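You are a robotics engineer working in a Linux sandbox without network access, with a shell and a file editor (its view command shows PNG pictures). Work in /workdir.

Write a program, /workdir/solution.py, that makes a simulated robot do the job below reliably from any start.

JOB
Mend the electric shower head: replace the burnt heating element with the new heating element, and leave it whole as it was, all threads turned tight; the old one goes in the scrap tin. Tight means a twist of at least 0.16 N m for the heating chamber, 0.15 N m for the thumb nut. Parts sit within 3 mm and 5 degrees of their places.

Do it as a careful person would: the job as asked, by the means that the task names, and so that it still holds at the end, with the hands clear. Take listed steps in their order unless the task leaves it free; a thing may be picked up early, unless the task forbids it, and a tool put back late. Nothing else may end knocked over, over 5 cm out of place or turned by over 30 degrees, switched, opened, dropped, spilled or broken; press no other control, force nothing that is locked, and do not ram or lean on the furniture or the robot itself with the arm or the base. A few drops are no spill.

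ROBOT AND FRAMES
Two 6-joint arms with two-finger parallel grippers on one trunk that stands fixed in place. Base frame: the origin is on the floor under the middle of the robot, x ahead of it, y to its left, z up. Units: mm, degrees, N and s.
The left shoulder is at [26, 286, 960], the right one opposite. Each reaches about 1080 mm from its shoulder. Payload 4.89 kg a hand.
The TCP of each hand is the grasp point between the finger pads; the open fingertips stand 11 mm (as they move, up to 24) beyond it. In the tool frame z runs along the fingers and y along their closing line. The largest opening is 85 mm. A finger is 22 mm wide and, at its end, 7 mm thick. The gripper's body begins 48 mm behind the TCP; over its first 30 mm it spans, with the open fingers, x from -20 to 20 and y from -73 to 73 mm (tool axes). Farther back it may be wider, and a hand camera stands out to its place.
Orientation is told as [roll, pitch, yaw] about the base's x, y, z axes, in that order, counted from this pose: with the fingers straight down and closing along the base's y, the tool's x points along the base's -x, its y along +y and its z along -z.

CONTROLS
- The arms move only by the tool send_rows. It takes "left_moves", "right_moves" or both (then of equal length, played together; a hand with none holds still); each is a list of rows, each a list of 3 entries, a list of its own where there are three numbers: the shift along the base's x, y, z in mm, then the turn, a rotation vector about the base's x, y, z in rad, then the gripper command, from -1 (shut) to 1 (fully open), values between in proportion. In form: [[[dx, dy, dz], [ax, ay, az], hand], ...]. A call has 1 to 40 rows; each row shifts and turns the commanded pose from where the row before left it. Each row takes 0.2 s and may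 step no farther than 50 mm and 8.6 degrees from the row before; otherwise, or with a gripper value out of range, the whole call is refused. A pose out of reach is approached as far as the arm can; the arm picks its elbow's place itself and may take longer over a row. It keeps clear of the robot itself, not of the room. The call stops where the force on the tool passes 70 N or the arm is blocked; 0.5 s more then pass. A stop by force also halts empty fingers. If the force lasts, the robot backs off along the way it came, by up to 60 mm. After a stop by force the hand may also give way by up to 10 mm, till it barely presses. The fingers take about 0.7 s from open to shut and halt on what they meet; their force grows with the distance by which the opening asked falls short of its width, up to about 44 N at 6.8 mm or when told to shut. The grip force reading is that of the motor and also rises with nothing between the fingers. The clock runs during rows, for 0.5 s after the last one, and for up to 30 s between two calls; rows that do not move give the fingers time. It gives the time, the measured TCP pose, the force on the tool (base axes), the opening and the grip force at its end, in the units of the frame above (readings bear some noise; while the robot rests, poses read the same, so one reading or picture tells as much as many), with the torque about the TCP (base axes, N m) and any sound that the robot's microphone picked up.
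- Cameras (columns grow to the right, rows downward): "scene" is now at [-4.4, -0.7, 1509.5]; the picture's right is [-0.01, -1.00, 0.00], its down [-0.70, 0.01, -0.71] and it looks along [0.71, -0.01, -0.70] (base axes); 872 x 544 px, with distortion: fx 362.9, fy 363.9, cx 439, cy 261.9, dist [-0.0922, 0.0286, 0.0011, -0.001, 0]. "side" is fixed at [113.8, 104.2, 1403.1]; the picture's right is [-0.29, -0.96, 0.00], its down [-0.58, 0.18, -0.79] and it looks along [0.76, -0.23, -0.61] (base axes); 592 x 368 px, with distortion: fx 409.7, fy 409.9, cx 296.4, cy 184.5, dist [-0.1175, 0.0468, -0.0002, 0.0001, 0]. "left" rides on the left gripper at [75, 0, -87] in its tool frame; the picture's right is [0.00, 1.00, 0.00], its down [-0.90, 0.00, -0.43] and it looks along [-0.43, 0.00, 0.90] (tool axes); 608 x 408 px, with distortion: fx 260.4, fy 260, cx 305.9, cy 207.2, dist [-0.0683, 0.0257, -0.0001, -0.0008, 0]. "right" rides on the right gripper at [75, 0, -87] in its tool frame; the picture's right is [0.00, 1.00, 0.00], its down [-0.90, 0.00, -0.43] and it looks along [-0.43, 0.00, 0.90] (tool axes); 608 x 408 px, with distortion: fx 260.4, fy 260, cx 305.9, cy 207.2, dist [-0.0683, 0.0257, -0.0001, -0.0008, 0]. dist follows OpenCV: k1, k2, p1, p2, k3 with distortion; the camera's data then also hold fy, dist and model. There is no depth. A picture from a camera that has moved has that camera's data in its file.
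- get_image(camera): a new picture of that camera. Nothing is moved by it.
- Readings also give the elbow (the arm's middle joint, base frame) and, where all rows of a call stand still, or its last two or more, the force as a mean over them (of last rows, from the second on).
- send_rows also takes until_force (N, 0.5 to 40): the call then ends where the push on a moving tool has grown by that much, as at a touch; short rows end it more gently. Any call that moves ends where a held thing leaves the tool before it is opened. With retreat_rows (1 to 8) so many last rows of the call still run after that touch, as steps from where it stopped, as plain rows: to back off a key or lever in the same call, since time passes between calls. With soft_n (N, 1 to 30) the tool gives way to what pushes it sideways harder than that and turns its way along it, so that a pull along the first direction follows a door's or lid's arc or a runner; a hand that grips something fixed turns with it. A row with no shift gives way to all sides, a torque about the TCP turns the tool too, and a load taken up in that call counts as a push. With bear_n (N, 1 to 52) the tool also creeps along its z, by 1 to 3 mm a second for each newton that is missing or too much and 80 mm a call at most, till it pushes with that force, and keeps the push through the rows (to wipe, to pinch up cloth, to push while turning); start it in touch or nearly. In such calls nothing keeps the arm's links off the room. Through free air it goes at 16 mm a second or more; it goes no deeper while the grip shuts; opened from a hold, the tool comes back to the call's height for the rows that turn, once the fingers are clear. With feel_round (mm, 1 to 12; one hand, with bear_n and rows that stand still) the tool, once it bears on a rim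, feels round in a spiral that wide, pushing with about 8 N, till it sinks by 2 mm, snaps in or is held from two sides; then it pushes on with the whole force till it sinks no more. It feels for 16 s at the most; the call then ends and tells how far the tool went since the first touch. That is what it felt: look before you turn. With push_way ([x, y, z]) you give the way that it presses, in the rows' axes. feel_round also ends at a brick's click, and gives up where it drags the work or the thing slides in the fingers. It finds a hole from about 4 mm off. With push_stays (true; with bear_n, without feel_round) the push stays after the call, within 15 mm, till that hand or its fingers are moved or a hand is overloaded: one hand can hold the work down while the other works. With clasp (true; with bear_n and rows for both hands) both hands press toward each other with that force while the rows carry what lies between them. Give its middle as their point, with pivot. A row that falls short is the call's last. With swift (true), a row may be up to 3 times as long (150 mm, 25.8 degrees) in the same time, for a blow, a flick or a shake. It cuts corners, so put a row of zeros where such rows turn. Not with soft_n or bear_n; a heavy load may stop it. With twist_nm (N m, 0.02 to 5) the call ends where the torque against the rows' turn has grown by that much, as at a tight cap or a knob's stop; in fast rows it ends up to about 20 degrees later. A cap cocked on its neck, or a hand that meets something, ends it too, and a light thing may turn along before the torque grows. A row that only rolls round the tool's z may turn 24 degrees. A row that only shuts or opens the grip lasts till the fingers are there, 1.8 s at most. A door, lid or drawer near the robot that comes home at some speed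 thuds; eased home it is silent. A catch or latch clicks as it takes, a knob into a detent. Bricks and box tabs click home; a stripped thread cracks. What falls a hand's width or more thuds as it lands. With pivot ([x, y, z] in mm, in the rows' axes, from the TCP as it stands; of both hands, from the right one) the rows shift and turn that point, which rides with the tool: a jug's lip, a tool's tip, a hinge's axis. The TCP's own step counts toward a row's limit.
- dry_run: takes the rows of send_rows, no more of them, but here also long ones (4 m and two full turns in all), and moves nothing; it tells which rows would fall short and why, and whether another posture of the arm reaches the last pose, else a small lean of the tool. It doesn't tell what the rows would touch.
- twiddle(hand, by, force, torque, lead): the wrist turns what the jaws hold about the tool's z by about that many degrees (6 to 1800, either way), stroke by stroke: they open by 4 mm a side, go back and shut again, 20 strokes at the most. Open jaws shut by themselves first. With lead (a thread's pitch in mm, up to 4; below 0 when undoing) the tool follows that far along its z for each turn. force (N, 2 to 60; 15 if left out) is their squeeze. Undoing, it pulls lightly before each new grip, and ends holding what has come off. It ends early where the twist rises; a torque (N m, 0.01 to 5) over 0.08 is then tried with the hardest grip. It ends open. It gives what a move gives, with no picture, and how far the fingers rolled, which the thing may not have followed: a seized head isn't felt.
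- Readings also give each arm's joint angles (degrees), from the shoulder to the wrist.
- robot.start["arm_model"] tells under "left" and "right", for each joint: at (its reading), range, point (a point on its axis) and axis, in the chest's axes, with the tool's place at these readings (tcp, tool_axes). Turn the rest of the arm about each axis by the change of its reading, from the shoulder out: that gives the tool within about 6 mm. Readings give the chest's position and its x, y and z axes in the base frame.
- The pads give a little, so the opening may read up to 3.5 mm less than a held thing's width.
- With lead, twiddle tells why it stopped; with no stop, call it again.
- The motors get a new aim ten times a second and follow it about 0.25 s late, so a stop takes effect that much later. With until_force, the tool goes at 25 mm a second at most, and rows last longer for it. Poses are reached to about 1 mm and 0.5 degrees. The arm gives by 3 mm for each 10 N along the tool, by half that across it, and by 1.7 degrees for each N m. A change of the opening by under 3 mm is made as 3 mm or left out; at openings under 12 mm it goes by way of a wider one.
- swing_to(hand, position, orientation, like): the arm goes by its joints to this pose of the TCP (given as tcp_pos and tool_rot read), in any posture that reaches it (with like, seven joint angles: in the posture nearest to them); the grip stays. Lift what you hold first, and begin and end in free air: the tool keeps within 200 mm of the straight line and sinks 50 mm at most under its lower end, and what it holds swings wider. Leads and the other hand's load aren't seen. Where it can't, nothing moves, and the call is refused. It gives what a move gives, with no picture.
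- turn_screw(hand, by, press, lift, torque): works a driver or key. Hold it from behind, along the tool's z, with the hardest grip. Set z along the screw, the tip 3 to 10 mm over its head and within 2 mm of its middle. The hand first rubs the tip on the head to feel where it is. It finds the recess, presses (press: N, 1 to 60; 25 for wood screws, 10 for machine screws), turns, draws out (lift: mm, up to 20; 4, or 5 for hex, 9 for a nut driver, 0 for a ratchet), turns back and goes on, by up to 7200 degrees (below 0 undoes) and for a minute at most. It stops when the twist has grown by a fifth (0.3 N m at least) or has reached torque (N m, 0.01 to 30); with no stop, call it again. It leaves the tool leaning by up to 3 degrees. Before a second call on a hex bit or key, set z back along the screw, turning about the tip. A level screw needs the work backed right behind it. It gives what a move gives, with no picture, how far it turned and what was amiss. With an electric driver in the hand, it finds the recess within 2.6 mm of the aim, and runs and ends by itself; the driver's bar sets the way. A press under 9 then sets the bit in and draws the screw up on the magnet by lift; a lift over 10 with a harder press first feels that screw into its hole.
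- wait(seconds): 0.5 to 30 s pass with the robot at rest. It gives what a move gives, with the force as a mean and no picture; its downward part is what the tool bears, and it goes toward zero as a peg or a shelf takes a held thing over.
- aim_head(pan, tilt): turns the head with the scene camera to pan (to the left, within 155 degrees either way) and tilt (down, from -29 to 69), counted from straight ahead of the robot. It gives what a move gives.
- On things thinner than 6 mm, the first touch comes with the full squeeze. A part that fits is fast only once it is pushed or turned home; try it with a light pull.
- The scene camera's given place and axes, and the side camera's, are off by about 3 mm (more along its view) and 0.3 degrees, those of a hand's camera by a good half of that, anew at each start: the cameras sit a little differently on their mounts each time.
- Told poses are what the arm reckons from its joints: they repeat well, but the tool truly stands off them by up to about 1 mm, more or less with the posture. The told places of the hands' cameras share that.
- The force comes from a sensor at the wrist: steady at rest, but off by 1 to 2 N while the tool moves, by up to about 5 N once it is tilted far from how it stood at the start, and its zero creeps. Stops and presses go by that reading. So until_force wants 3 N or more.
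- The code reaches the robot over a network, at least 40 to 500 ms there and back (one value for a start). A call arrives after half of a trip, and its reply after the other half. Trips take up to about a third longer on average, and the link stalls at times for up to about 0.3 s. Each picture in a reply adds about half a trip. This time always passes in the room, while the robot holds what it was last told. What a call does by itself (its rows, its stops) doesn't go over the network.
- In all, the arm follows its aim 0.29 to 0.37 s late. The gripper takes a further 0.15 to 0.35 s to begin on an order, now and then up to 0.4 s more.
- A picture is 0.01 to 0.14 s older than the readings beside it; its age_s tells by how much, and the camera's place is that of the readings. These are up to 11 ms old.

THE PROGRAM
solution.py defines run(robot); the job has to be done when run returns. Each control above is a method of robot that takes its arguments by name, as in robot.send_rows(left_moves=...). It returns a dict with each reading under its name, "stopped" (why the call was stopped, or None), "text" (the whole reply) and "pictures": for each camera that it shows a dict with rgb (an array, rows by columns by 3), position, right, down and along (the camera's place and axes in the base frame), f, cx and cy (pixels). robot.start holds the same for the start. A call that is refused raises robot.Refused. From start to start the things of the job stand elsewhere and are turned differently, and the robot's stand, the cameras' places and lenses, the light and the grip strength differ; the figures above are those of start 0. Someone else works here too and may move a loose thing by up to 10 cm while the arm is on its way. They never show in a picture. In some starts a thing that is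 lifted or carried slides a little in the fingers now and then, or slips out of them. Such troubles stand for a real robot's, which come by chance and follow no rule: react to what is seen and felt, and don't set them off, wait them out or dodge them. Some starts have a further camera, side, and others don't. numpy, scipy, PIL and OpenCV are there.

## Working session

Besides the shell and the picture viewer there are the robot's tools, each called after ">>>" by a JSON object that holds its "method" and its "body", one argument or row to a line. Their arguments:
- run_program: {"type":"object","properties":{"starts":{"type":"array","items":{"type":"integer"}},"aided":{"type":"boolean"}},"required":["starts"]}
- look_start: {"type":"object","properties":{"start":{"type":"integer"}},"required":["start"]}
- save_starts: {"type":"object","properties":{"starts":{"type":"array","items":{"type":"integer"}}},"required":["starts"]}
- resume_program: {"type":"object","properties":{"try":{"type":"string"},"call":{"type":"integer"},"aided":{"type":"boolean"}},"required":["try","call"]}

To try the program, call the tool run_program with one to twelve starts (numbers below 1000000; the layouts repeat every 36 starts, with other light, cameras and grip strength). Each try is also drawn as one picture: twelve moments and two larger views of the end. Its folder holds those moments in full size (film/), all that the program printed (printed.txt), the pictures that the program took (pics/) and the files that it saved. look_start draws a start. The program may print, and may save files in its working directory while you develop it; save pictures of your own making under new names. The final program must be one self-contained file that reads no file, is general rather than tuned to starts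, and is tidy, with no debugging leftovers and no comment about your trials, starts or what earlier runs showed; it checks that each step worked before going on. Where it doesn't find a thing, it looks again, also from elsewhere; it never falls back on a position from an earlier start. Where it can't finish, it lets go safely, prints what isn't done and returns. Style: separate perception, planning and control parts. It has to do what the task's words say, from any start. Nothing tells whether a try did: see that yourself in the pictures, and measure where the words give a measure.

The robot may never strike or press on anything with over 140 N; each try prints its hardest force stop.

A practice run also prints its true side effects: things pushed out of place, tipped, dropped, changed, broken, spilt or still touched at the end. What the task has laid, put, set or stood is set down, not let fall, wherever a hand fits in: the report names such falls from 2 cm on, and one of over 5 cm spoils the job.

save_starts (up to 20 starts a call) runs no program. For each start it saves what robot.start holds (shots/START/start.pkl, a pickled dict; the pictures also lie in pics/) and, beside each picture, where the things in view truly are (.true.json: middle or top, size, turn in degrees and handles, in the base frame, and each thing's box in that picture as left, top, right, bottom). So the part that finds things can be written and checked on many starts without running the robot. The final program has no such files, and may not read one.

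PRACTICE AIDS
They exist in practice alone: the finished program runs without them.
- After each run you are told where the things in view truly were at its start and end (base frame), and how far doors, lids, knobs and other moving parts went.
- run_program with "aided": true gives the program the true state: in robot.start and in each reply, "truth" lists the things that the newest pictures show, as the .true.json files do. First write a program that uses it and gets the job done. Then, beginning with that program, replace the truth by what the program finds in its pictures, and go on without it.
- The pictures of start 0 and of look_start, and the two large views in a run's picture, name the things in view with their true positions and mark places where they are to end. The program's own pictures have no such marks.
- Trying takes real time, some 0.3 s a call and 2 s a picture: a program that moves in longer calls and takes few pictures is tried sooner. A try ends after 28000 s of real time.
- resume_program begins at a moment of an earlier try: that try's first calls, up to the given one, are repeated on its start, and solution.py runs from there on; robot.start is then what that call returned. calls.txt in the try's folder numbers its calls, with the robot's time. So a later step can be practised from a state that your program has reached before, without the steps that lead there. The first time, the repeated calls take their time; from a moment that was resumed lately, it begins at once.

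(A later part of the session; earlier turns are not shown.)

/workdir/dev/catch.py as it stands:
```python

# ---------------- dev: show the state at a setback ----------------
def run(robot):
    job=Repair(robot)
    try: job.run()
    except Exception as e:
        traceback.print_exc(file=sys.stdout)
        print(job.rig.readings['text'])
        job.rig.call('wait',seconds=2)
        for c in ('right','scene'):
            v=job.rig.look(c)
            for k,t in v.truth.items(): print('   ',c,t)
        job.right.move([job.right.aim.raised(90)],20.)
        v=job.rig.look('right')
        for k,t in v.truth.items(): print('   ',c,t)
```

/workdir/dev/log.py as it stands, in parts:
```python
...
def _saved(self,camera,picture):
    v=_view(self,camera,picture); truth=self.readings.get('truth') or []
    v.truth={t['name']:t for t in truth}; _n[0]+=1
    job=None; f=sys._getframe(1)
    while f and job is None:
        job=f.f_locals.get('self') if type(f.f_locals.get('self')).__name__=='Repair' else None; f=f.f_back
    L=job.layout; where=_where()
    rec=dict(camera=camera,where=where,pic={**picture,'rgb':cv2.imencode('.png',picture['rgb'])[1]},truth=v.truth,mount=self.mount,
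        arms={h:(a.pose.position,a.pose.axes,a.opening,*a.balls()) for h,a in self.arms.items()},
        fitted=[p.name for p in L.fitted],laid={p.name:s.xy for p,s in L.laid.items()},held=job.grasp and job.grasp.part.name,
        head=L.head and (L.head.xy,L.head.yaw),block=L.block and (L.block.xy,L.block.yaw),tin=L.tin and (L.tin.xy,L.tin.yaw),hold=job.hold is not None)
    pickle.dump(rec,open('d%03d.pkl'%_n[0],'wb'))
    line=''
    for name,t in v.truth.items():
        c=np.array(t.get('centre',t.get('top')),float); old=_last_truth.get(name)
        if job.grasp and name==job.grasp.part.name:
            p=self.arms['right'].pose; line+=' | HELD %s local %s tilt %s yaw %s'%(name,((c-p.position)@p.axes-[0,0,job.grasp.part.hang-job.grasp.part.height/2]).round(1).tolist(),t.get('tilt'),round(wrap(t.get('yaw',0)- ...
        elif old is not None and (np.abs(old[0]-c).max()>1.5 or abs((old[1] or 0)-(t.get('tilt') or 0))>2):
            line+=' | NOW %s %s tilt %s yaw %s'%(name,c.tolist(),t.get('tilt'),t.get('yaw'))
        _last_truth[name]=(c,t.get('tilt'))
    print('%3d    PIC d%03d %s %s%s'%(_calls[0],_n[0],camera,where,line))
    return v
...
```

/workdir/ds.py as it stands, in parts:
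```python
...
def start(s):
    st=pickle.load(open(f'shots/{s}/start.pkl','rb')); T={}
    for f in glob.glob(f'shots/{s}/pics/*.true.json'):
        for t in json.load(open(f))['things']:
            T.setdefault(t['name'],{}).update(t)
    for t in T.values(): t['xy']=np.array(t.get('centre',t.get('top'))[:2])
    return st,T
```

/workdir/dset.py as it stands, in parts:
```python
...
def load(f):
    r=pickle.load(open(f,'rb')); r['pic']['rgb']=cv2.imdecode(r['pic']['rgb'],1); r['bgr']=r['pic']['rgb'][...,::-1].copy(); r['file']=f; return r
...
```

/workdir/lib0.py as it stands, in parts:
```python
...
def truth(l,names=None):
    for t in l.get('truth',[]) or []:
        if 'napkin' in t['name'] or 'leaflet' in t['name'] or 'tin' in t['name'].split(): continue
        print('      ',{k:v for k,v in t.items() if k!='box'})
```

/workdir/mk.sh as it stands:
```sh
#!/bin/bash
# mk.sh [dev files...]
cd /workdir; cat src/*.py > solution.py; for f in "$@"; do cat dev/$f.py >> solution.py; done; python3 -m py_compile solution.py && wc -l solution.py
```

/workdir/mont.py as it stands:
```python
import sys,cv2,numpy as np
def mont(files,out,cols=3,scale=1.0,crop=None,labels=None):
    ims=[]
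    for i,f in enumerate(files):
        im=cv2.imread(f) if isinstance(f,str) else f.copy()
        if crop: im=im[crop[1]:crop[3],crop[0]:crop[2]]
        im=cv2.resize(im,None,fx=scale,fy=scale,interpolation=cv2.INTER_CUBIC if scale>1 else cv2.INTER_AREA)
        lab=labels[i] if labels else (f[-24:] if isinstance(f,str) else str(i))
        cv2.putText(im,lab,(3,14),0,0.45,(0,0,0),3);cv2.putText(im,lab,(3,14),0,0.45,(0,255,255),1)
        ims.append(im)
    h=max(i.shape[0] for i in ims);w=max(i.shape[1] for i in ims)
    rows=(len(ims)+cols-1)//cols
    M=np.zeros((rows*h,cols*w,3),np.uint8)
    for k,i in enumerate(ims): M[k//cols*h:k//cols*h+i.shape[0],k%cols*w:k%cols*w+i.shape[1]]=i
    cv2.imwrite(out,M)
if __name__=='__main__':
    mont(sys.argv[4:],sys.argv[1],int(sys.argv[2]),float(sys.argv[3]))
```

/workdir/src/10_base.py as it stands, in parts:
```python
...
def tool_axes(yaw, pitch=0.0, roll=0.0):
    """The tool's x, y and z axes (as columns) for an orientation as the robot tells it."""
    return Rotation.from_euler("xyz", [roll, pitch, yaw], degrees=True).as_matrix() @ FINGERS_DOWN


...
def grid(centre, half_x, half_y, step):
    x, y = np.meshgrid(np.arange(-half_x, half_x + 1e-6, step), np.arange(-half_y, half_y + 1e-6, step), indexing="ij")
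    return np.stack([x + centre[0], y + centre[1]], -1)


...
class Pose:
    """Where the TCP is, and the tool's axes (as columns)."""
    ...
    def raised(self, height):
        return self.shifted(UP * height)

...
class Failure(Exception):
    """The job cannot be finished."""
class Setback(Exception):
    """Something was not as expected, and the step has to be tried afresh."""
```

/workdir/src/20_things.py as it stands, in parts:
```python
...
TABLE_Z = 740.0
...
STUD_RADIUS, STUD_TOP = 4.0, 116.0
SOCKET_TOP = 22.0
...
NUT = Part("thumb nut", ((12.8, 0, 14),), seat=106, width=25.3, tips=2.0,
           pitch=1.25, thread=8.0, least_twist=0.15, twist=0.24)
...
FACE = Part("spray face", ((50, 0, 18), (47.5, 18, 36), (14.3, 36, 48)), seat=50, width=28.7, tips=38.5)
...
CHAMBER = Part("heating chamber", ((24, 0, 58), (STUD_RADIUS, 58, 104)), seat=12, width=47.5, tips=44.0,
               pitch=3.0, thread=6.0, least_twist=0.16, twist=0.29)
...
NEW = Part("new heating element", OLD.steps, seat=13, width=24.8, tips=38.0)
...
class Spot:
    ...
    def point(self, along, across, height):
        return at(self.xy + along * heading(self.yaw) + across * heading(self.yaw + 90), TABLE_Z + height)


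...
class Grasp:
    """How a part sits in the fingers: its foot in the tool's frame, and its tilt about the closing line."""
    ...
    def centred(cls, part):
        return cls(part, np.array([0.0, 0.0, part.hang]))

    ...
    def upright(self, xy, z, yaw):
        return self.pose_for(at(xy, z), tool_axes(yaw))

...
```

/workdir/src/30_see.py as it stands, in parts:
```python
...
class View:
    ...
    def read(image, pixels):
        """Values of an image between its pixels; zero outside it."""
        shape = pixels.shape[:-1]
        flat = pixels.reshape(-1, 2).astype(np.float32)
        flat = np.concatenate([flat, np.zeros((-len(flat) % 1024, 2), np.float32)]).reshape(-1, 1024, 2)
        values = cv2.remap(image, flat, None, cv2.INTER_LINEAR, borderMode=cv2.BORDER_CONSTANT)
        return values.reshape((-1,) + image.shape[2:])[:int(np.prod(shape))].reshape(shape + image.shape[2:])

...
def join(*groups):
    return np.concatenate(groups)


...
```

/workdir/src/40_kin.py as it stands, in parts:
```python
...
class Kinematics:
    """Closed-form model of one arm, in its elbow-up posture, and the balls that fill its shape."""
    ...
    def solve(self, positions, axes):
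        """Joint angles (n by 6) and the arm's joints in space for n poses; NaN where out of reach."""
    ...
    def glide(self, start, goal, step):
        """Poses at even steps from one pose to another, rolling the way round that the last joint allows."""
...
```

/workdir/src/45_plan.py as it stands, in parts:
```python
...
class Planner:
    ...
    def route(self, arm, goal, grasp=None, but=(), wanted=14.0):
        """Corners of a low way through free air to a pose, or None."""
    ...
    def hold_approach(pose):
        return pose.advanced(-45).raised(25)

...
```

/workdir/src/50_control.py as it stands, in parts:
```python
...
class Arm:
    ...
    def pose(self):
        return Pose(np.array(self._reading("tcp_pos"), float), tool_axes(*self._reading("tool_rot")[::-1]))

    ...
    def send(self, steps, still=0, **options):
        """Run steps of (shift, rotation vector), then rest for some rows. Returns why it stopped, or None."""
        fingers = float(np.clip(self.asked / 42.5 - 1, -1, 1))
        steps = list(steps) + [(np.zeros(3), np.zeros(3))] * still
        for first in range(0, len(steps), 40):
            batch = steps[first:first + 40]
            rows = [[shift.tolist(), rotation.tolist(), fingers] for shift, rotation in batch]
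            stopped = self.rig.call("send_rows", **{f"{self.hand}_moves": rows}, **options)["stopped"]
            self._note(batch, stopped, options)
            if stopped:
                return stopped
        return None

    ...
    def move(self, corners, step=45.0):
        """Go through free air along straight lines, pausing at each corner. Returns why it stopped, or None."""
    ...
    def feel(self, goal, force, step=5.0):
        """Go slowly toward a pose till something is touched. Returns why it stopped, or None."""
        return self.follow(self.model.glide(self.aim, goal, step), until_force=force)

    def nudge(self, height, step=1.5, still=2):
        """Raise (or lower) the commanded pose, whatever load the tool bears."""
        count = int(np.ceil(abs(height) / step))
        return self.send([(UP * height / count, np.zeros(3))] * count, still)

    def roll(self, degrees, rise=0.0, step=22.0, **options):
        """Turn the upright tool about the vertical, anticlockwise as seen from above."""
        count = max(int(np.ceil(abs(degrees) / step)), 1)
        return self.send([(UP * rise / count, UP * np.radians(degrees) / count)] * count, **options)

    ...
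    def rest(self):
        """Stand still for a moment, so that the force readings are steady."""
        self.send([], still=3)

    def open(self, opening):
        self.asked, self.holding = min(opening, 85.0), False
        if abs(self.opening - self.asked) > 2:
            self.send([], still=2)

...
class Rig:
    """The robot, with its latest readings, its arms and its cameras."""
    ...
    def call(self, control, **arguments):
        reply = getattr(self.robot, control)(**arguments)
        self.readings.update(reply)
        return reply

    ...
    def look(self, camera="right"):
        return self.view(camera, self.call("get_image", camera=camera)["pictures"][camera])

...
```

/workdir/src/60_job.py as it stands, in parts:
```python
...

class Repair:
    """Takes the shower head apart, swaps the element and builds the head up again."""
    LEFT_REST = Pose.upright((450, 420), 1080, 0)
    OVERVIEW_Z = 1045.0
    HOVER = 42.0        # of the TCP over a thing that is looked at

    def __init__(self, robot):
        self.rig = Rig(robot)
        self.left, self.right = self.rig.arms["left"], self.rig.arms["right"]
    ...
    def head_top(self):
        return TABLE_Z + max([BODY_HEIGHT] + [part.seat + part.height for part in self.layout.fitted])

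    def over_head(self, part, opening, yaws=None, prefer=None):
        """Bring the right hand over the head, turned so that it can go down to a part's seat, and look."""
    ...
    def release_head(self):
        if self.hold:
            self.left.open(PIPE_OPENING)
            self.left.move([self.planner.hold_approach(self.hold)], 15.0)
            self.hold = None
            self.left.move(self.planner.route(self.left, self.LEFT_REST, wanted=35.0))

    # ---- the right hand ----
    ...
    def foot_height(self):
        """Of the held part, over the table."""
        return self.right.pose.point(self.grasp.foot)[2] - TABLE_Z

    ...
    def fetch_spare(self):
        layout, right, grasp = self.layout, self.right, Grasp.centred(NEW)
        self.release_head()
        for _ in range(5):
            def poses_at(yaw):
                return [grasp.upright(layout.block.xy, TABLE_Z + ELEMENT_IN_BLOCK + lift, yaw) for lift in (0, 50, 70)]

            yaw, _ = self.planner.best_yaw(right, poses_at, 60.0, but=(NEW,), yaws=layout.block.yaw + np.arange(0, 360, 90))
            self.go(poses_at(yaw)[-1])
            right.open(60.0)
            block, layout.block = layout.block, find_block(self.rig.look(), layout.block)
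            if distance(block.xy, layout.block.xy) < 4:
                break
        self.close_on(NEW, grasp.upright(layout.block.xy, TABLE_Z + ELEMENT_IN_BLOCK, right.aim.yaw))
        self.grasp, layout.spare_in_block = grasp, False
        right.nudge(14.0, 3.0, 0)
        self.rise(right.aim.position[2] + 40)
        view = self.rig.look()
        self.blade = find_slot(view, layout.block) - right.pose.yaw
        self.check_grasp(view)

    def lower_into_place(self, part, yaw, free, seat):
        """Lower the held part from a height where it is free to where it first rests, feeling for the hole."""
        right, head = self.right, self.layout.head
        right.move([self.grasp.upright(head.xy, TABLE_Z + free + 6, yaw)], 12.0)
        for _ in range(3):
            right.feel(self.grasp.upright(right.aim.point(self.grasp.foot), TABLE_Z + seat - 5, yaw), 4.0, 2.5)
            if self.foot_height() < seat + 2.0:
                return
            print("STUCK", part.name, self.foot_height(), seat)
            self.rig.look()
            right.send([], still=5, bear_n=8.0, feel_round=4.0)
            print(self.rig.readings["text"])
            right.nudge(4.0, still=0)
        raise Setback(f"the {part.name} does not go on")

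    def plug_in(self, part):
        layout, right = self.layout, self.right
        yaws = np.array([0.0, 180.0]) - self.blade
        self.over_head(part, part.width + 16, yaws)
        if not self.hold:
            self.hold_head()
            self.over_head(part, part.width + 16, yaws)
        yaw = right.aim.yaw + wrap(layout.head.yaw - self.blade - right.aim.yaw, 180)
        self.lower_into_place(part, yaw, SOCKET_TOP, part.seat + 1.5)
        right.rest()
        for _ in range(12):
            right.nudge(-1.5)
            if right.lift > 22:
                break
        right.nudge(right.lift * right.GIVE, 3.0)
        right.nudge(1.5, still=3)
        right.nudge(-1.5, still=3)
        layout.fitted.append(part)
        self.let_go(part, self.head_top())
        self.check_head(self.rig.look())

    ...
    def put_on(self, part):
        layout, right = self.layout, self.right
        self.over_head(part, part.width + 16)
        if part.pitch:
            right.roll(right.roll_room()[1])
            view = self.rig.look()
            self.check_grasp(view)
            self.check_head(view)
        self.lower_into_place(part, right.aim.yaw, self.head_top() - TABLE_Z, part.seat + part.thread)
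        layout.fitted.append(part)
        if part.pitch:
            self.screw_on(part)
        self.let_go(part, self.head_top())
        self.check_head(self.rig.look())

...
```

View /workdir/v/m1.png

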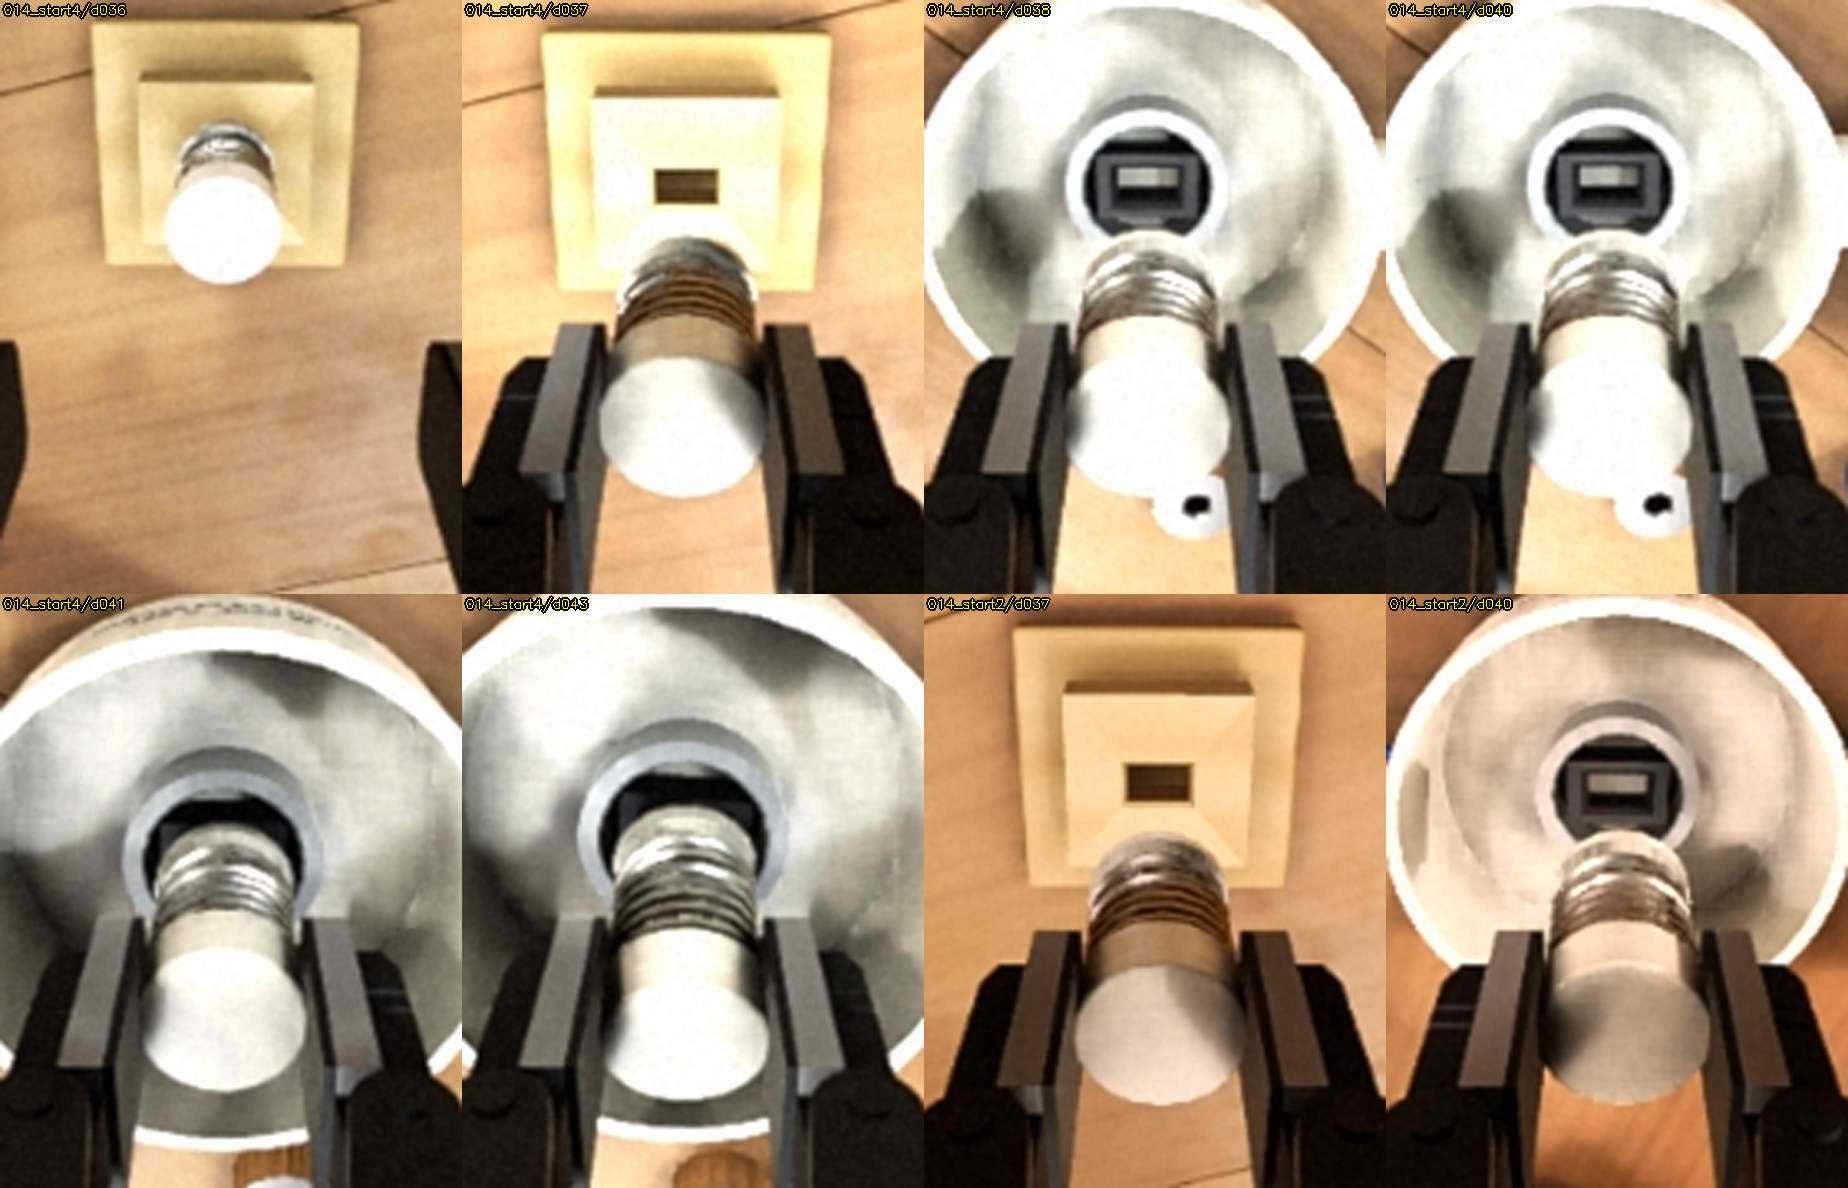

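```bash
cd /workdir; grep -n " L n" runs/014_start3/printed.txt | cut -c1-220; grep -c ODD runs/014_start*/printed.txt; python3 - <<'EOF'
import numpy as np, ds
import importlib.util
src=''.join(open(f).read() for f in sorted(__import__('glob').glob('src/*.py'))); exec(src)
s,_=ds.start(3)
K=Kinematics(s,'left')
a=Repair.LEFT_REST; b=Pose(np.array([434.1,-481.6,831.0]),tool_axes(-23.8,-47.7,-12.1))
np.set_printoptions(precision=1,suppress=True,linewidth=150)
for p in K.glide(a,b,45): print(p.position,K.solve(p.position,p.axes)[0][0])
EOF
```

```text
4:  1    3.2 survey L n11 d[-109.6, 442.4, 42.5] w[0, 0, 0] g85  -> p[449.4, 420.0, 1080.6] r[-0.3, -0.1, 0.0] F[-0.2, -0.8, 0.2] Tz0.00 w85.2  
19: 17   27.7 bring(nut)/take_off(nut)/hold_head L n2 d[0.0, 0.0, 0.0] w[0, 0, 0] g40  -> p[449.7, 419.9, 1080.6] r[0.0, 0.0, 0.0] F[-0.5, -1.0, 0.1] Tz-0.01 w40.3  
20: 18   34.4 bring(nut)/take_off(nut)/hold_head L n21 d[-15.8, -900.2, -248.6] w[-22, -45, -26] g40  -> p[433.7, -480.8, 832.4] r[-12.2, -47.2, -24.0] F[-1.3, -0.3, 1.4] Tz0.07 w40.3  
22: 20   39.0 bring(nut)/take_off(nut)/hold_head L n13 d[25.8, -21.7, -54.8] w[0, 0, 0] g40 {'until_force': 12.0} -> p[459.8, -503.2, 778.3] r[-12.2, -47.2, -24.0] F[-2.2, -0.2, 2.5] Tz0.14 w40.3  
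23: 21   40.8 bring(nut)/take_off(nut)/hold_head L n2 d[0.0, 0.0, 0.0] w[0, 0, 0] g0  -> p[458.2, -503.4, 778.5] r[-11.5, -47.3, -24.5] F[-1.9, -0.4, 1.5] Tz0.15 w20.9  
182:180  350.3 bring(new)/fetch_spare/release_head L n2 d[0.0, 0.0, 0.0] w[0, 0, 0] g40  -> p[458.9, -503.4, 778.2] r[-11.5, -47.3, -24.6] F[-1.0, -1.0, 1.7] Tz0.12 w40.1  
183:181  351.6 bring(new)/fetch_spare/release_head L n5 d[-25.8, 21.7, 54.8] w[0, 0, 0] g40  -> p[448.3, -494.8, 800.4] r[-11.5, -47.3, -24.6] F[-1.7, -1.1, 1.7] Tz0.16 w40.1  
185:182  352.6 bring(new)/fetch_spare/release_head L n3 d[-14.1, 14.6, 31.0] w[0, 0, 0] g40  -> p[448.5, -494.7, 800.4] r[-11.5, -47.3, -24.6] F[-1.5, -1.3, 1.7] Tz0.15 w40.1  
187:183  353.5 bring(new)/fetch_spare/release_head L n21 d[15.8, 900.2, 248.6] w[22, 45, 26] g40  -> p[448.2, -493.0, 801.3] r[-11.5, -47.3, -24.6] F[-1.1, -0.9, 1.3] Tz0.11 w40.1  
189:184  354.5 bring(new)/fetch_spare/release_head L n22 d[1.8, 913.0, 278.7] w[22, 45, 26] g40  -> p[448.2, -493.1, 801.4] r[-11.5, -47.3, -24.6] F[-1.2, -1.2, 1.3] Tz0.14 w40.1  
201:195  374.4 bring(new)/plug_in(new)/hold_head L n21 d[-16.2, -902.0, -248.6] w[-22, -45, -26] g40  -> p[446.7, -558.4, 783.7] r[-12.6, -50.4, -26.0] F[-2.0, 0.3, 2.4] Tz0.12 w40.1  
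203:196  375.9 bring(new)/plug_in(new)/hold_head L n3 d[-12.9, 76.4, 47.7] w[2, 3, 2] g40  -> p[434.1, -481.6, 831.0] r[-12.1, -47.7, -23.8] F[-2.2, -1.1, 2.1] Tz0.19 w40.1  
205:198  381.1 bring(new)/plug_in(new)/hold_head/release_head L n21 d[16.2, 902.0, 248.6] w[22, 45, 26] g40  -> p[450.6, 420.8, 1078.9] r[-0.3, -0.6, 0.1] F[-0.2, -1.4, 0.7] Tz0.00 w40.1  
206:199  382.0 bring(new)/plug_in(new)/hold_head/release_head L n1 d[-0.6, -0.8, 1.1] w[0, 1, 0] g40  -> p[450.3, 421.2, 1079.6] r[0.3, -0.1, 0.3] F[-0.3, -0.9, 0.1] Tz0.00 w40.1  
runs/014_start2/printed.txt:1
runs/014_start3/printed.txt:5
runs/014_start4/printed.txt:3
runs/014_start5/printed.txt:1
[ 449.2  377.1 1068.1] [-15.  -17.6 116.   99.8  88.1 -16.3]
[ 448.5  334.1 1056.3] [ -9.5 -17.7 118.3 103.7  86.5 -12.2]
[ 447.7  291.2 1044.4] [ -3.8 -17.  120.3 108.4  85.2  -7.8]
[ 447.   248.3 1032.6] [  2.  -15.5 121.9 113.8  84.3  -3.2]
[ 446.2  205.3 1020.7] [  7.8 -13.1 123.  119.8  83.8   1.4]
[ 445.5  162.4 1008.9] [ 13.6 -10.1 123.6 126.1  83.8   5.9]
[444.7 119.5 997. ] [ 19.1  -6.3 123.5 132.5  84.3  10.1]
[443.9  76.5 985.1] [ 24.3  -2.  122.8 138.8  85.1  14. ]
[443.2  33.6 973.3] [ 29.2   2.7 121.5 144.8  86.2  17.4]
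[442.4  -9.3 961.4] [ 33.8   7.7 119.4 150.3  87.6  20.4]
[441.7 -52.3 949.6] [ 37.9  12.8 116.7 155.1  89.1  22.9]
[440.9 -95.2 937.7] [ 41.8  18.  113.4 159.3  90.8  24.9]
[ 440.2 -138.1  925.9] [ 45.3  23.3 109.4 162.8  92.7  26.5]
[ 439.4 -181.1  914. ] [ 48.4  28.5 104.8 165.6  94.6  27.7]
[ 438.6 -224.   902.1] [ 51.3  33.7  99.6 167.7  96.5  28.5]
[ 437.9 -266.9  890.3] [ 54.   39.   93.8 169.2  98.4  29. ]
[ 437.1 -309.9  878.4] [ 56.3  44.4  87.3 170.1 100.3  29.1]
[ 436.4 -352.8  866.6] [ 58.5  50.   79.9 170.2 102.3  29. ]
[ 435.6 -395.7  854.7] [ 60.5  55.8  71.6 169.7 104.2  28.6]
[ 434.9 -438.7  842.9] [ 62.3  62.1  62.  168.3 106.   28. ]
[ 434.1 -481.6  831. ] [ 63.9  69.2  50.3 165.8 107.8  27.1]
```

```bash
cd /workdir; sed -n 176,194p runs/014_start3/printed.txt | cut -c1-420
```

```text
174    PIC d034 right bring(burnt)/scrap(burnt) | HELD burnt heating element local [-0.2, 0.3, 0.3] tilt 35 yaw 143
175  342.4 bring(burnt)/scrap(burnt) R n4 d[0.0, 0.0, -58.0] w[0, 0, 0] g0  -> p[575.3, -750.3, 812.9] r[0.2, -35.3, -32.6] F[-1.4, -2.5, -0.6] Tz0.31 w24.5  
176  345.1 bring(burnt)/scrap(burnt) R n12 d[0.0, 0.0, -24.0] w[0, 0, 0] g0 {'until_force': 3.5} -> p[575.5, -750.5, 798.6] r[0.2, -35.3, -32.6] F[-1.7, -2.4, -0.1] Tz0.31 w24.5  STOP stopped in row 10 (right hand): the force on the tool changed by as much as was asked; the commanded pose now lies on the row's line, as far along as the tool got
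177  346.6 bring(burnt)/scrap(burnt)/let_go(burnt) R n2 d[0.0, 0.0, 0.0] w[0, 0, 0] g41  -> p[575.5, -750.5, 798.6] r[0.2, -35.3, -32.6] F[-1.9, -2.2, -0.5] Tz0.32 w41.3  
178  348.4 bring(burnt)/scrap(burnt)/let_go(burnt)/rise R n5 d[0.0, 0.0, 82.0] w[0, 0, 0] g41  -> p[575.1, -750.0, 879.9] r[0.2, -35.3, -32.6] F[-1.4, -2.0, -1.0] Tz0.27 w41.3  
179    PIC d035 right bring(burnt)/scrap(burnt) | NOW burnt heating element [599.0, -737.0, 757.0] tilt 90 yaw -108.0
180  350.3 bring(new)/fetch_spare/release_head L n2 d[0.0, 0.0, 0.0] w[0, 0, 0] g40  -> p[458.9, -503.4, 778.2] r[-11.5, -47.3, -24.6] F[-1.0, -1.0, 1.7] Tz0.12 w40.1  
181  351.6 bring(new)/fetch_spare/release_head L n5 d[-25.8, 21.7, 54.8] w[0, 0, 0] g40  -> p[448.3, -494.8, 800.4] r[-11.5, -47.3, -24.6] F[-1.7, -1.1, 1.7] Tz0.16 w40.1  
      ODD {'left hand out of reach, approached as far as the arm can': 'row 3 (row 3: the arm would meet the other arm; short by 12.0 mm and 0.0 degrees)'}
182  352.6 bring(new)/fetch_spare/release_head L n3 d[-14.1, 14.6, 31.0] w[0, 0, 0] g40  -> p[448.5, -494.7, 800.4] r[-11.5, -47.3, -24.6] F[-1.5, -1.3, 1.7] Tz0.15 w40.1  
      ODD {'left hand out of reach, approached as far as the arm can': 'row 1 (row 1: the arm would meet the other arm; short by 12.0 mm and 0.0 degrees)'}
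183  353.5 bring(new)/fetch_spare/release_head L n21 d[15.8, 900.2, 248.6] w[22, 45, 26] g40  -> p[448.2, -493.0, 801.3] r[-11.5, -47.3, -24.6] F[-1.1, -0.9, 1.3] Tz0.11 w40.1  
      ODD {'left hand out of reach, approached as far as the arm can': 'row 1 (row 1: the arm would meet the other arm; short by 43.0 mm and 3.0 degrees)'}
184  354.5 bring(new)/fetch_spare/release_head L n22 d[1.8, 913.0, 278.7] w[22, 45, 26] g40  -> p[448.2, -493.1, 801.4] r[-11.5, -47.3, -24.6] F[-1.2, -1.2, 1.3] Tz0.14 w40.1  
      ODD {'left hand out of reach, approached as far as the arm can': 'row 1 (row 1: the arm would meet the other arm; short by 43.0 mm and 3.0 degrees)'}
185  357.8 bring(new)/fetch_spare R n12 d[-20.1, 513.4, 0.7] w[37, 18, -70] g41  -> p[554.6, -236.4, 881.2] r[0.4, -0.2, -107.1] F[0.3, 0.0, -0.7] Tz0.01 w41.3  
186  359.4 bring(new)/fetch_spare R n2 d[0.0, 0.0, 0.0] w[0, 0, 0] g60  -> p[554.7, -236.6, 881.3] r[0.4, -0.1, -107.0] F[0.0, 0.2, -0.7] Tz0.01 w60.5  
187    PIC d036 right bring(new)/fetch_spare
188  363.1 bring(new)/fetch_spare/close_on(new) R n14 d[0.0, 0.0, -70.0] w[0, 0, 0] g60 {'until_force': 8.0} -> p[554.8, -236.8, 811.5] r[0.3, -0.1, -107.0] F[-0.2, 0.4, -0.4] Tz-0.01 w60.5  
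```

View /workdir/runs/014_start3/film.png

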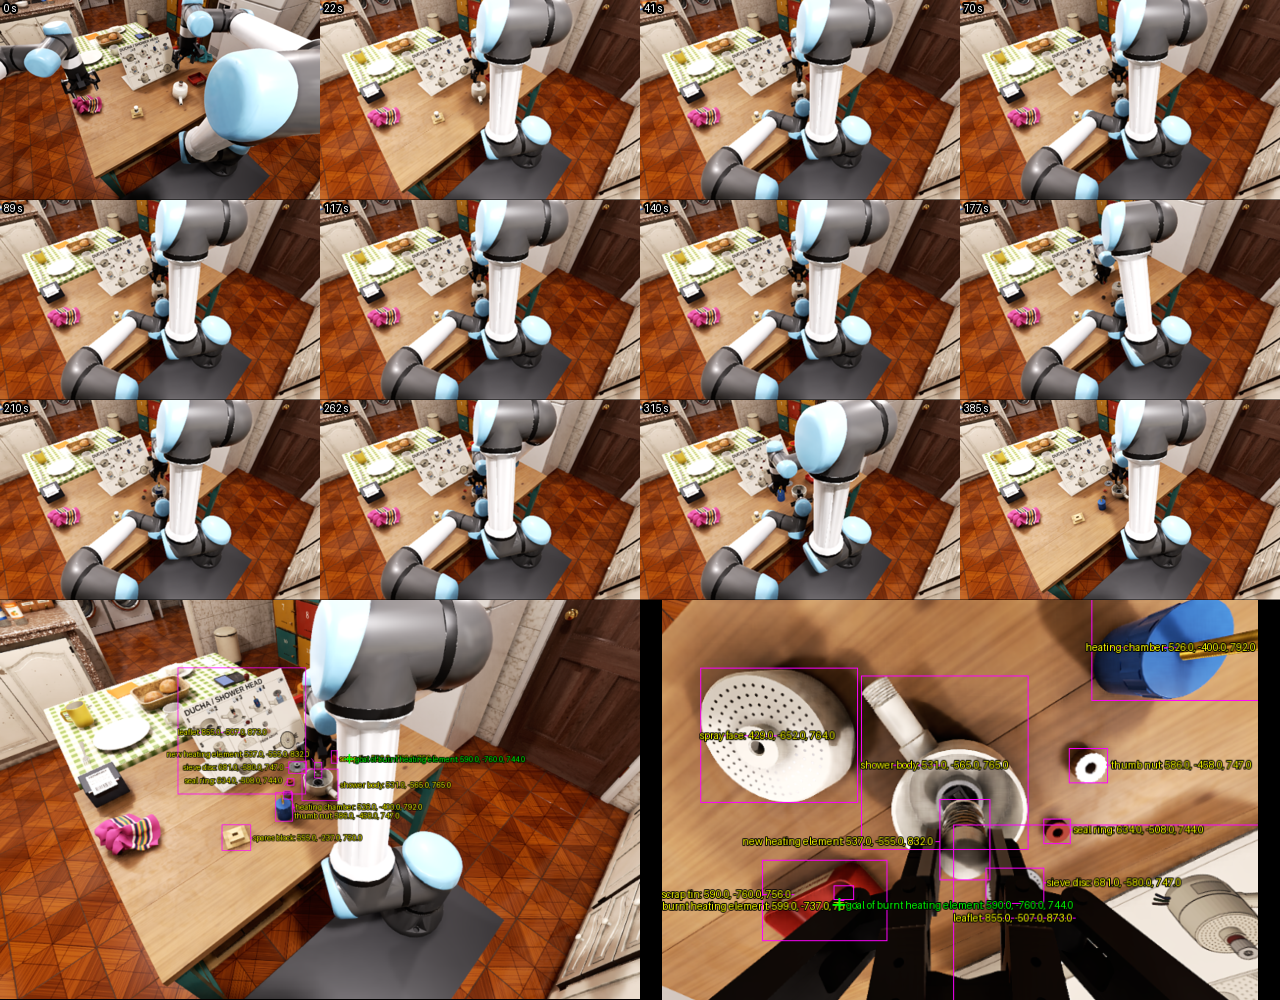

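```bash
cd /workdir; cat dev/exp1.py; cat > dev/exp1.py <<'EOF'

import pickle
def run(robot):
    if 'arm_model' not in robot.start: robot.start['arm_model']=pickle.load(open('/workdir/shots/4/start.pkl','rb'))['arm_model']
    rig=Rig(robot); R=rig.arms['right']; L=rig.arms['left']; R.asked=0; L.asked=0
    n=[0]
    def snap(cam):
        r=rig.call('get_image',camera=cam); n[0]+=1
        pickle.dump(dict(pic=r['pictures'][cam],truth=r.get('truth'),right=(R.pose.position,R.pose.axes),left=(L.pose.position,L.pose.axes)),open('e%02d.pkl'%n[0],'wb'))
        print('snap',n[0],cam,[t for t in r.get('truth',[]) if 'new' in t['name']])
    def show(tag,s=None): print(tag,round(rig.readings['time'],1),rig.readings['right_tcp_pos'],rig.readings['right_tool_rot'],rig.readings['right_wrist_force'],rig.readings['right_ft_torque'],rig.readings.get('heard'),s and s[:90])
    snap('left')
    R.roll(45); snap('left'); R.roll(-45)
    R.nudge(-14,4,0); snap('left')
    R.nudge(-24,8,0); show('low')
    s=R.feel(R.aim.raised(-18),4.0,2.5); show('feel',s)
    for a in (-20,45):
        s=R.roll(a,step=1.2,bear_n=5.0,twist_nm=0.06); show('sweep %d'%a,s)
        if R.pose.position[2]<820: break
    snap('right')
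EOF
./mk.sh exp1
```

```text
def run(robot):
    rig=Rig(robot); a=rig.arms['right']; a.asked=0
    def show(tag):
        r=rig.readings; print(tag,r['time'],r['right_tcp_pos'],r['right_tool_rot'],r['right_wrist_force'],r['right_gripper_width'],[l for l in r['text'].split('\n') if not l.startswith(('time','left','right','chest','head'))])
    def tr():
        for t in robot.get_image(camera='right')['truth']:
            if 'new' in t['name'] or 'body' in t['name']: print('     TRUE',t['name'],t['centre'],t['yaw'],t['tilt'])
    for dx,dy,yaw in((0,0,70),(2,0,70),(0,-2,70),(0,0,75),(0,0,80),(1,1,62),(0,0,-110),(0,0,-20)):
        print('---',dx,dy,yaw)
        xy=np.array([816.8+dx,-72.6+dy])
        a.move([Pose.upright(xy,832,yaw)],10); a.feel(Pose.upright(xy,811,yaw),4,2); show('touch')
        a.send([],still=5,bear_n=22,feel_round=4); show('round'); tr()
        a.rest(); show('rest')
        a.aim=a.pose
        a.nudge(8,2); show('up'); a.nudge(20,2); show('up');tr()
1251 solution.py
```

>>> {"method": "resume_program", "body": {
  "try": "runs/014_start4",
  "call": 197,
  "aided": true
}}

```text
start 4: the program ran to its end; ended at 372 s after 11 calls; force stops 0; side effects: shower body is still touched; shower element is still touched; picture: runs/015_start4/film.png
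truly, at the start (base frame, mm): shower body middle [799.0, -221.0, 765.0], turned -8.0 degrees; spray face middle [815.0, -224.0, 814.0], turned -8.0 degrees; seal ring middle [815.0, -224.0, 842.0], turned -8.0 degrees; new heating element middle [635.0, 5.0, 775.0], turned -59.0 degrees; thumb nut middle [815.0, -224.0, 853.0], turned -8.0 degrees; scrap tin top [1047.0, -321.0, 744.0], turned -44.0 degrees; spares block middle [635.0, 5.0, 750.0], turned -59.0 degrees; woven napkin middle [605.0, 354.0, 768.0], its own corners [[661.0, 369.0, 765.0], [562.0, 347.0, 740.0], [618.0, 271.0, 740.0], [703.0, 385.0, 740.0]], 23% lying open
truly, at the end (base frame, mm): shower body middle [799.0, -222.0, 765.0], turned -8.0 degrees; sieve disc middle [780.0, -344.0, 747.0], turned -8.0 degrees; spray face middle [876.0, -428.0, 764.0], turned -8.0 degrees; seal ring middle [864.0, -320.0, 744.0], turned -8.0 degrees; new heating element middle [816.0, -224.0, 782.0], turned -5.0 degrees; heating chamber middle [731.0, -104.0, 792.0], turned -47.0 degrees; thumb nut middle [815.0, -115.0, 747.0], turned 84.0 degrees; burnt heating element middle [1019.0, -309.0, 757.0], turned -39.0 degrees; scrap tin top [1047.0, -321.0, 744.0], turned -44.0 degrees; spares block middle [635.0, 6.0, 750.0], turned -59.0 degrees; scrap tin middle [1047.0, -321.0, 756.0], turned -44.0 degrees; leaflet middle [1017.0, 43.0, 873.0], turned -41.0 degrees
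snap 1 left [{'name': 'new heating element', 'centre': [815.0, -224.0, 832.0], 'size': [25.0, 25.0, 53.0], 'yaw': -21.0, 'tilt': 0, 'foot_top_z': [806.0, 859.0]}]
snap 2 left [{'name': 'new heating element', 'centre': [815.0, -224.0, 832.0], 'size': [25.0, 25.0, 53.0], 'yaw': 24.0, 'tilt': 0, 'foot_top_z': [806.0, 859.0]}]
snap 3 left [{'name': 'new heating element', 'centre': [815.0, -224.0, 819.0], 'size': [25.0, 25.0, 53.0], 'yaw': -21.0, 'tilt': 0, 'foot_top_z': [792.0, 845.0]}]
low 365.1 [815.8, -223.4, 829.6] [0.3, 0.0, 82.4] [-0.7, 0.0, -0.2] [0.04, -0.11, 0.01] None None
feel 366.8 [815.9, -224.1, 824.6] [0.2, 0.1, 82.4] [-0.4, -0.6, 0.7] [0.04, -0.07, 0.02] None stopped in row 5 (right hand): the force on the tool changed by as much as was asked; the 
sweep -20 368.0 [815.6, -223.6, 824.8] [0.0, 0.4, 80.6] [-0.2, -0.4, 1.1] [0.0, -0.07, -0.01] None stopped in row 4 (right hand): the torque grew by the amount asked; the commanded pose is 
sweep 45 372.0 [815.7, -223.5, 817.4] [0.1, 0.5, 98.2] [-0.3, -0.4, 0.7] [0.04, -0.1, -0.03] None stopped in row 17 (right hand): the torque grew by the amount asked; the commanded pose is
snap 4 right [{'name': 'new heating element', 'centre': [816.0, -224.0, 782.0], 'size': [25.0, 25.0, 53.0], 'yaw': -5.0, 'tilt': 0, 'foot_top_z': [755.0, 809.0]}]
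```

```bash
cd /workdir; python3 - <<'EOF'
import pickle,cv2,numpy as np
from mont import mont
R=[pickle.load(open('runs/015_start4/e%02d.pkl'%i,'rb')) for i in (1,2,3)]
ims=[r['pic']['rgb'][...,::-1].copy() for r in R]
for r in R: print(r['pic']['position'],r['pic']['along'])
mont(ims,'v/m1.png',3,1)
EOF
```

```text
[ 608.5 -195.9  779.5] [ 0.9515 -0.1341 -0.277 ]
[ 608.5 -195.9  779.6] [ 0.9515 -0.1341 -0.277 ]
[ 608.5 -195.9  779.5] [ 0.9515 -0.1339 -0.277 ]
```

View /workdir/v/m1.png

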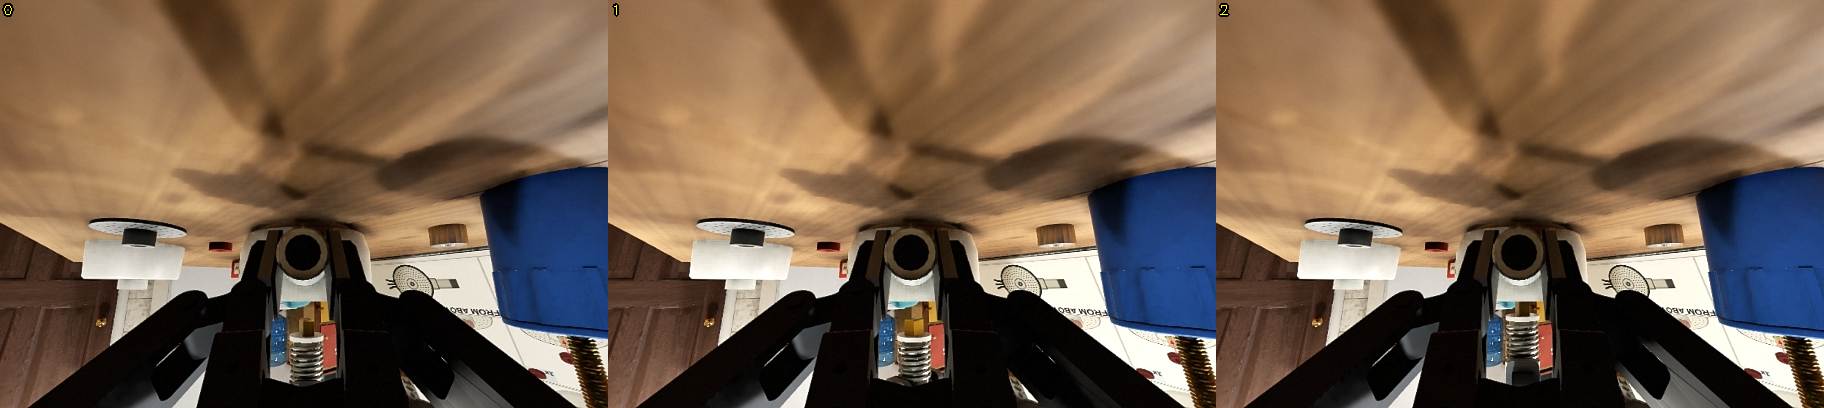

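```bash
cd /workdir; python3 - <<'EOF'
import re
p='src/50_control.py'; s=open(p).read()
s=s.replace('''            stopped = self.rig.call("send_rows", **{f"{self.hand}_moves": rows}, **options)["stopped"]
''','''            reply = self.rig.call("send_rows", **{f"{self.hand}_moves": rows}, **options)
            stopped = reply["stopped"] or next((name for name in reply if "out of reach" in name), None)
''')
open(p,'w').write(s)
p='src/60_job.py'; s=open(p).read()
a=s.index('    def lower_into_place'); b=s.index('    def plug_in')
s=s[:a]+'''    def lower_into_place(self, part, yaw, rim, seat):
        """Lower the held part past a rim to where it first rests. If it meets the rim, try spots close by."""
        right, head = self.right, self.layout.head
        for offset in SEARCH_OFFSETS:
            xy = head.xy + offset
            right.move([self.grasp.upright(xy, TABLE_Z + rim + 5, yaw)], 12.0)
            right.feel(self.grasp.upright(xy, TABLE_Z + seat - 7, yaw), 4.0, 2.5)
            print("PECK", part.name, offset, (right.pose.point(self.grasp.foot)[:2] - head.xy).round(2), round(self.foot_height() - seat, 1))
            if self.foot_height() < (rim + seat) / 2 or part is NEW and self.wind_in():
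                return
            right.move([right.aim.raised(4.0)])
        raise Setback(f"the {part.name} does not go on")

    def wind_in(self):
        """Turn the element to and fro on the socket's rim, with a light push, till its blade drops in."""
        right, start = self.right, self.foot_height()
        for turn_by in (7, -7, -7, -7, -7, 21, 7, 7, 7):
            right.roll(turn_by, step=1.2 if abs(turn_by) < 10 else 4.0, bear_n=5.0)
            if self.foot_height() < start - 3.0:
                right.rest()
                while abs(right.twist) > 0.06:
                    right.roll(1.5 * np.sign(right.twist), still=2)
                return True
        return False

'''+s[b:]
s=s.replace('''        self.lower_into_place(part, right.aim.yaw, self.head_top() - TABLE_Z, part.seat + part.thread)
''','''        rim = SOCKET_TOP if part is CHAMBER else STUD_TOP - (FACE.steps[1][2] - 4 if part is FACE else 0)
        if part is CHAMBER or part is FACE:
            right.feel(self.grasp.upright(layout.head.xy, TABLE_Z + rim + 5, right.aim.yaw), 6.0)
        self.lower_into_place(part, right.aim.yaw, rim + (3 if part is NUT else 0), part.seat + part.thread)
''')
s=s.replace('''        layout, right, grasp = self.layout, self.right, Grasp.centred(NEW)
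        self.release_head()
''','''        layout, right, grasp = self.layout, self.right, Grasp.centred(NEW)
        self.over_head(NEW, right.opening)
        self.release_head()
''')
s=s.replace('''class Repair:''','''SEARCH_OFFSETS = sorted(grid((0, 0), 1.8, 1.8, 0.9).reshape(-1, 2), key=np.linalg.norm)[:21]


class Repair:''')
s=s.replace('''            self.left.move([self.planner.hold_approach(self.hold)], 15.0)
            self.hold = None
            self.left.move(self.planner.route(self.left, self.LEFT_REST, wanted=35.0))
''','''            if (self.left.move([self.planner.hold_approach(self.hold)], 15.0)
                    or self.left.move(self.planner.route(self.left, self.LEFT_REST, wanted=35.0))):
                raise Failure("the left hand was stopped on its way back")
            self.hold = None
''')
open(p,'w').write(s)

p='dev/log.py'; s=open(p).read()
s=s.replace('''_n=[0]
''','''_n=[0]
_out=open('log.txt','w',buffering=1); _print=print
def print(*a,**k):
    k.pop('file',None); _print(*a,file=_out,**k)
_init=Repair.__init__; _job=[]
def _keep(self,robot): _job.append(self); _init(self,robot)
Repair.__init__=_keep
''',1)
s=s.replace('''    job=None; f=sys._getframe(1)
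    while f and job is None:
        job=f.f_locals.get('self') if type(f.f_locals.get('self')).__name__=='Repair' else None; f=f.f_back
''','''    job=_job[-1]
''')
open(p,'w').write(s)
open('dev/catch.py','w').write('''
# ---------------- dev: show the state at a setback ----------------
def run(robot):
    job=Repair(robot)
    try: job.run()
    except Exception as e:
        print(traceback.format_exc()); _print(repr(e))
        job.rig.call('wait',seconds=2)
        for c in ('right','scene'):
            v=job.rig.look(c)
            for k,t in v.truth.items(): print('   ',c,t)
        job.right.move([job.right.aim.raised(90)],20.)
        v=job.rig.look('right')
        for k,t in v.truth.items(): print('   ',c,t)
''')
EOF
./mk.sh log aided catch
```

```text
1342 solution.py
```

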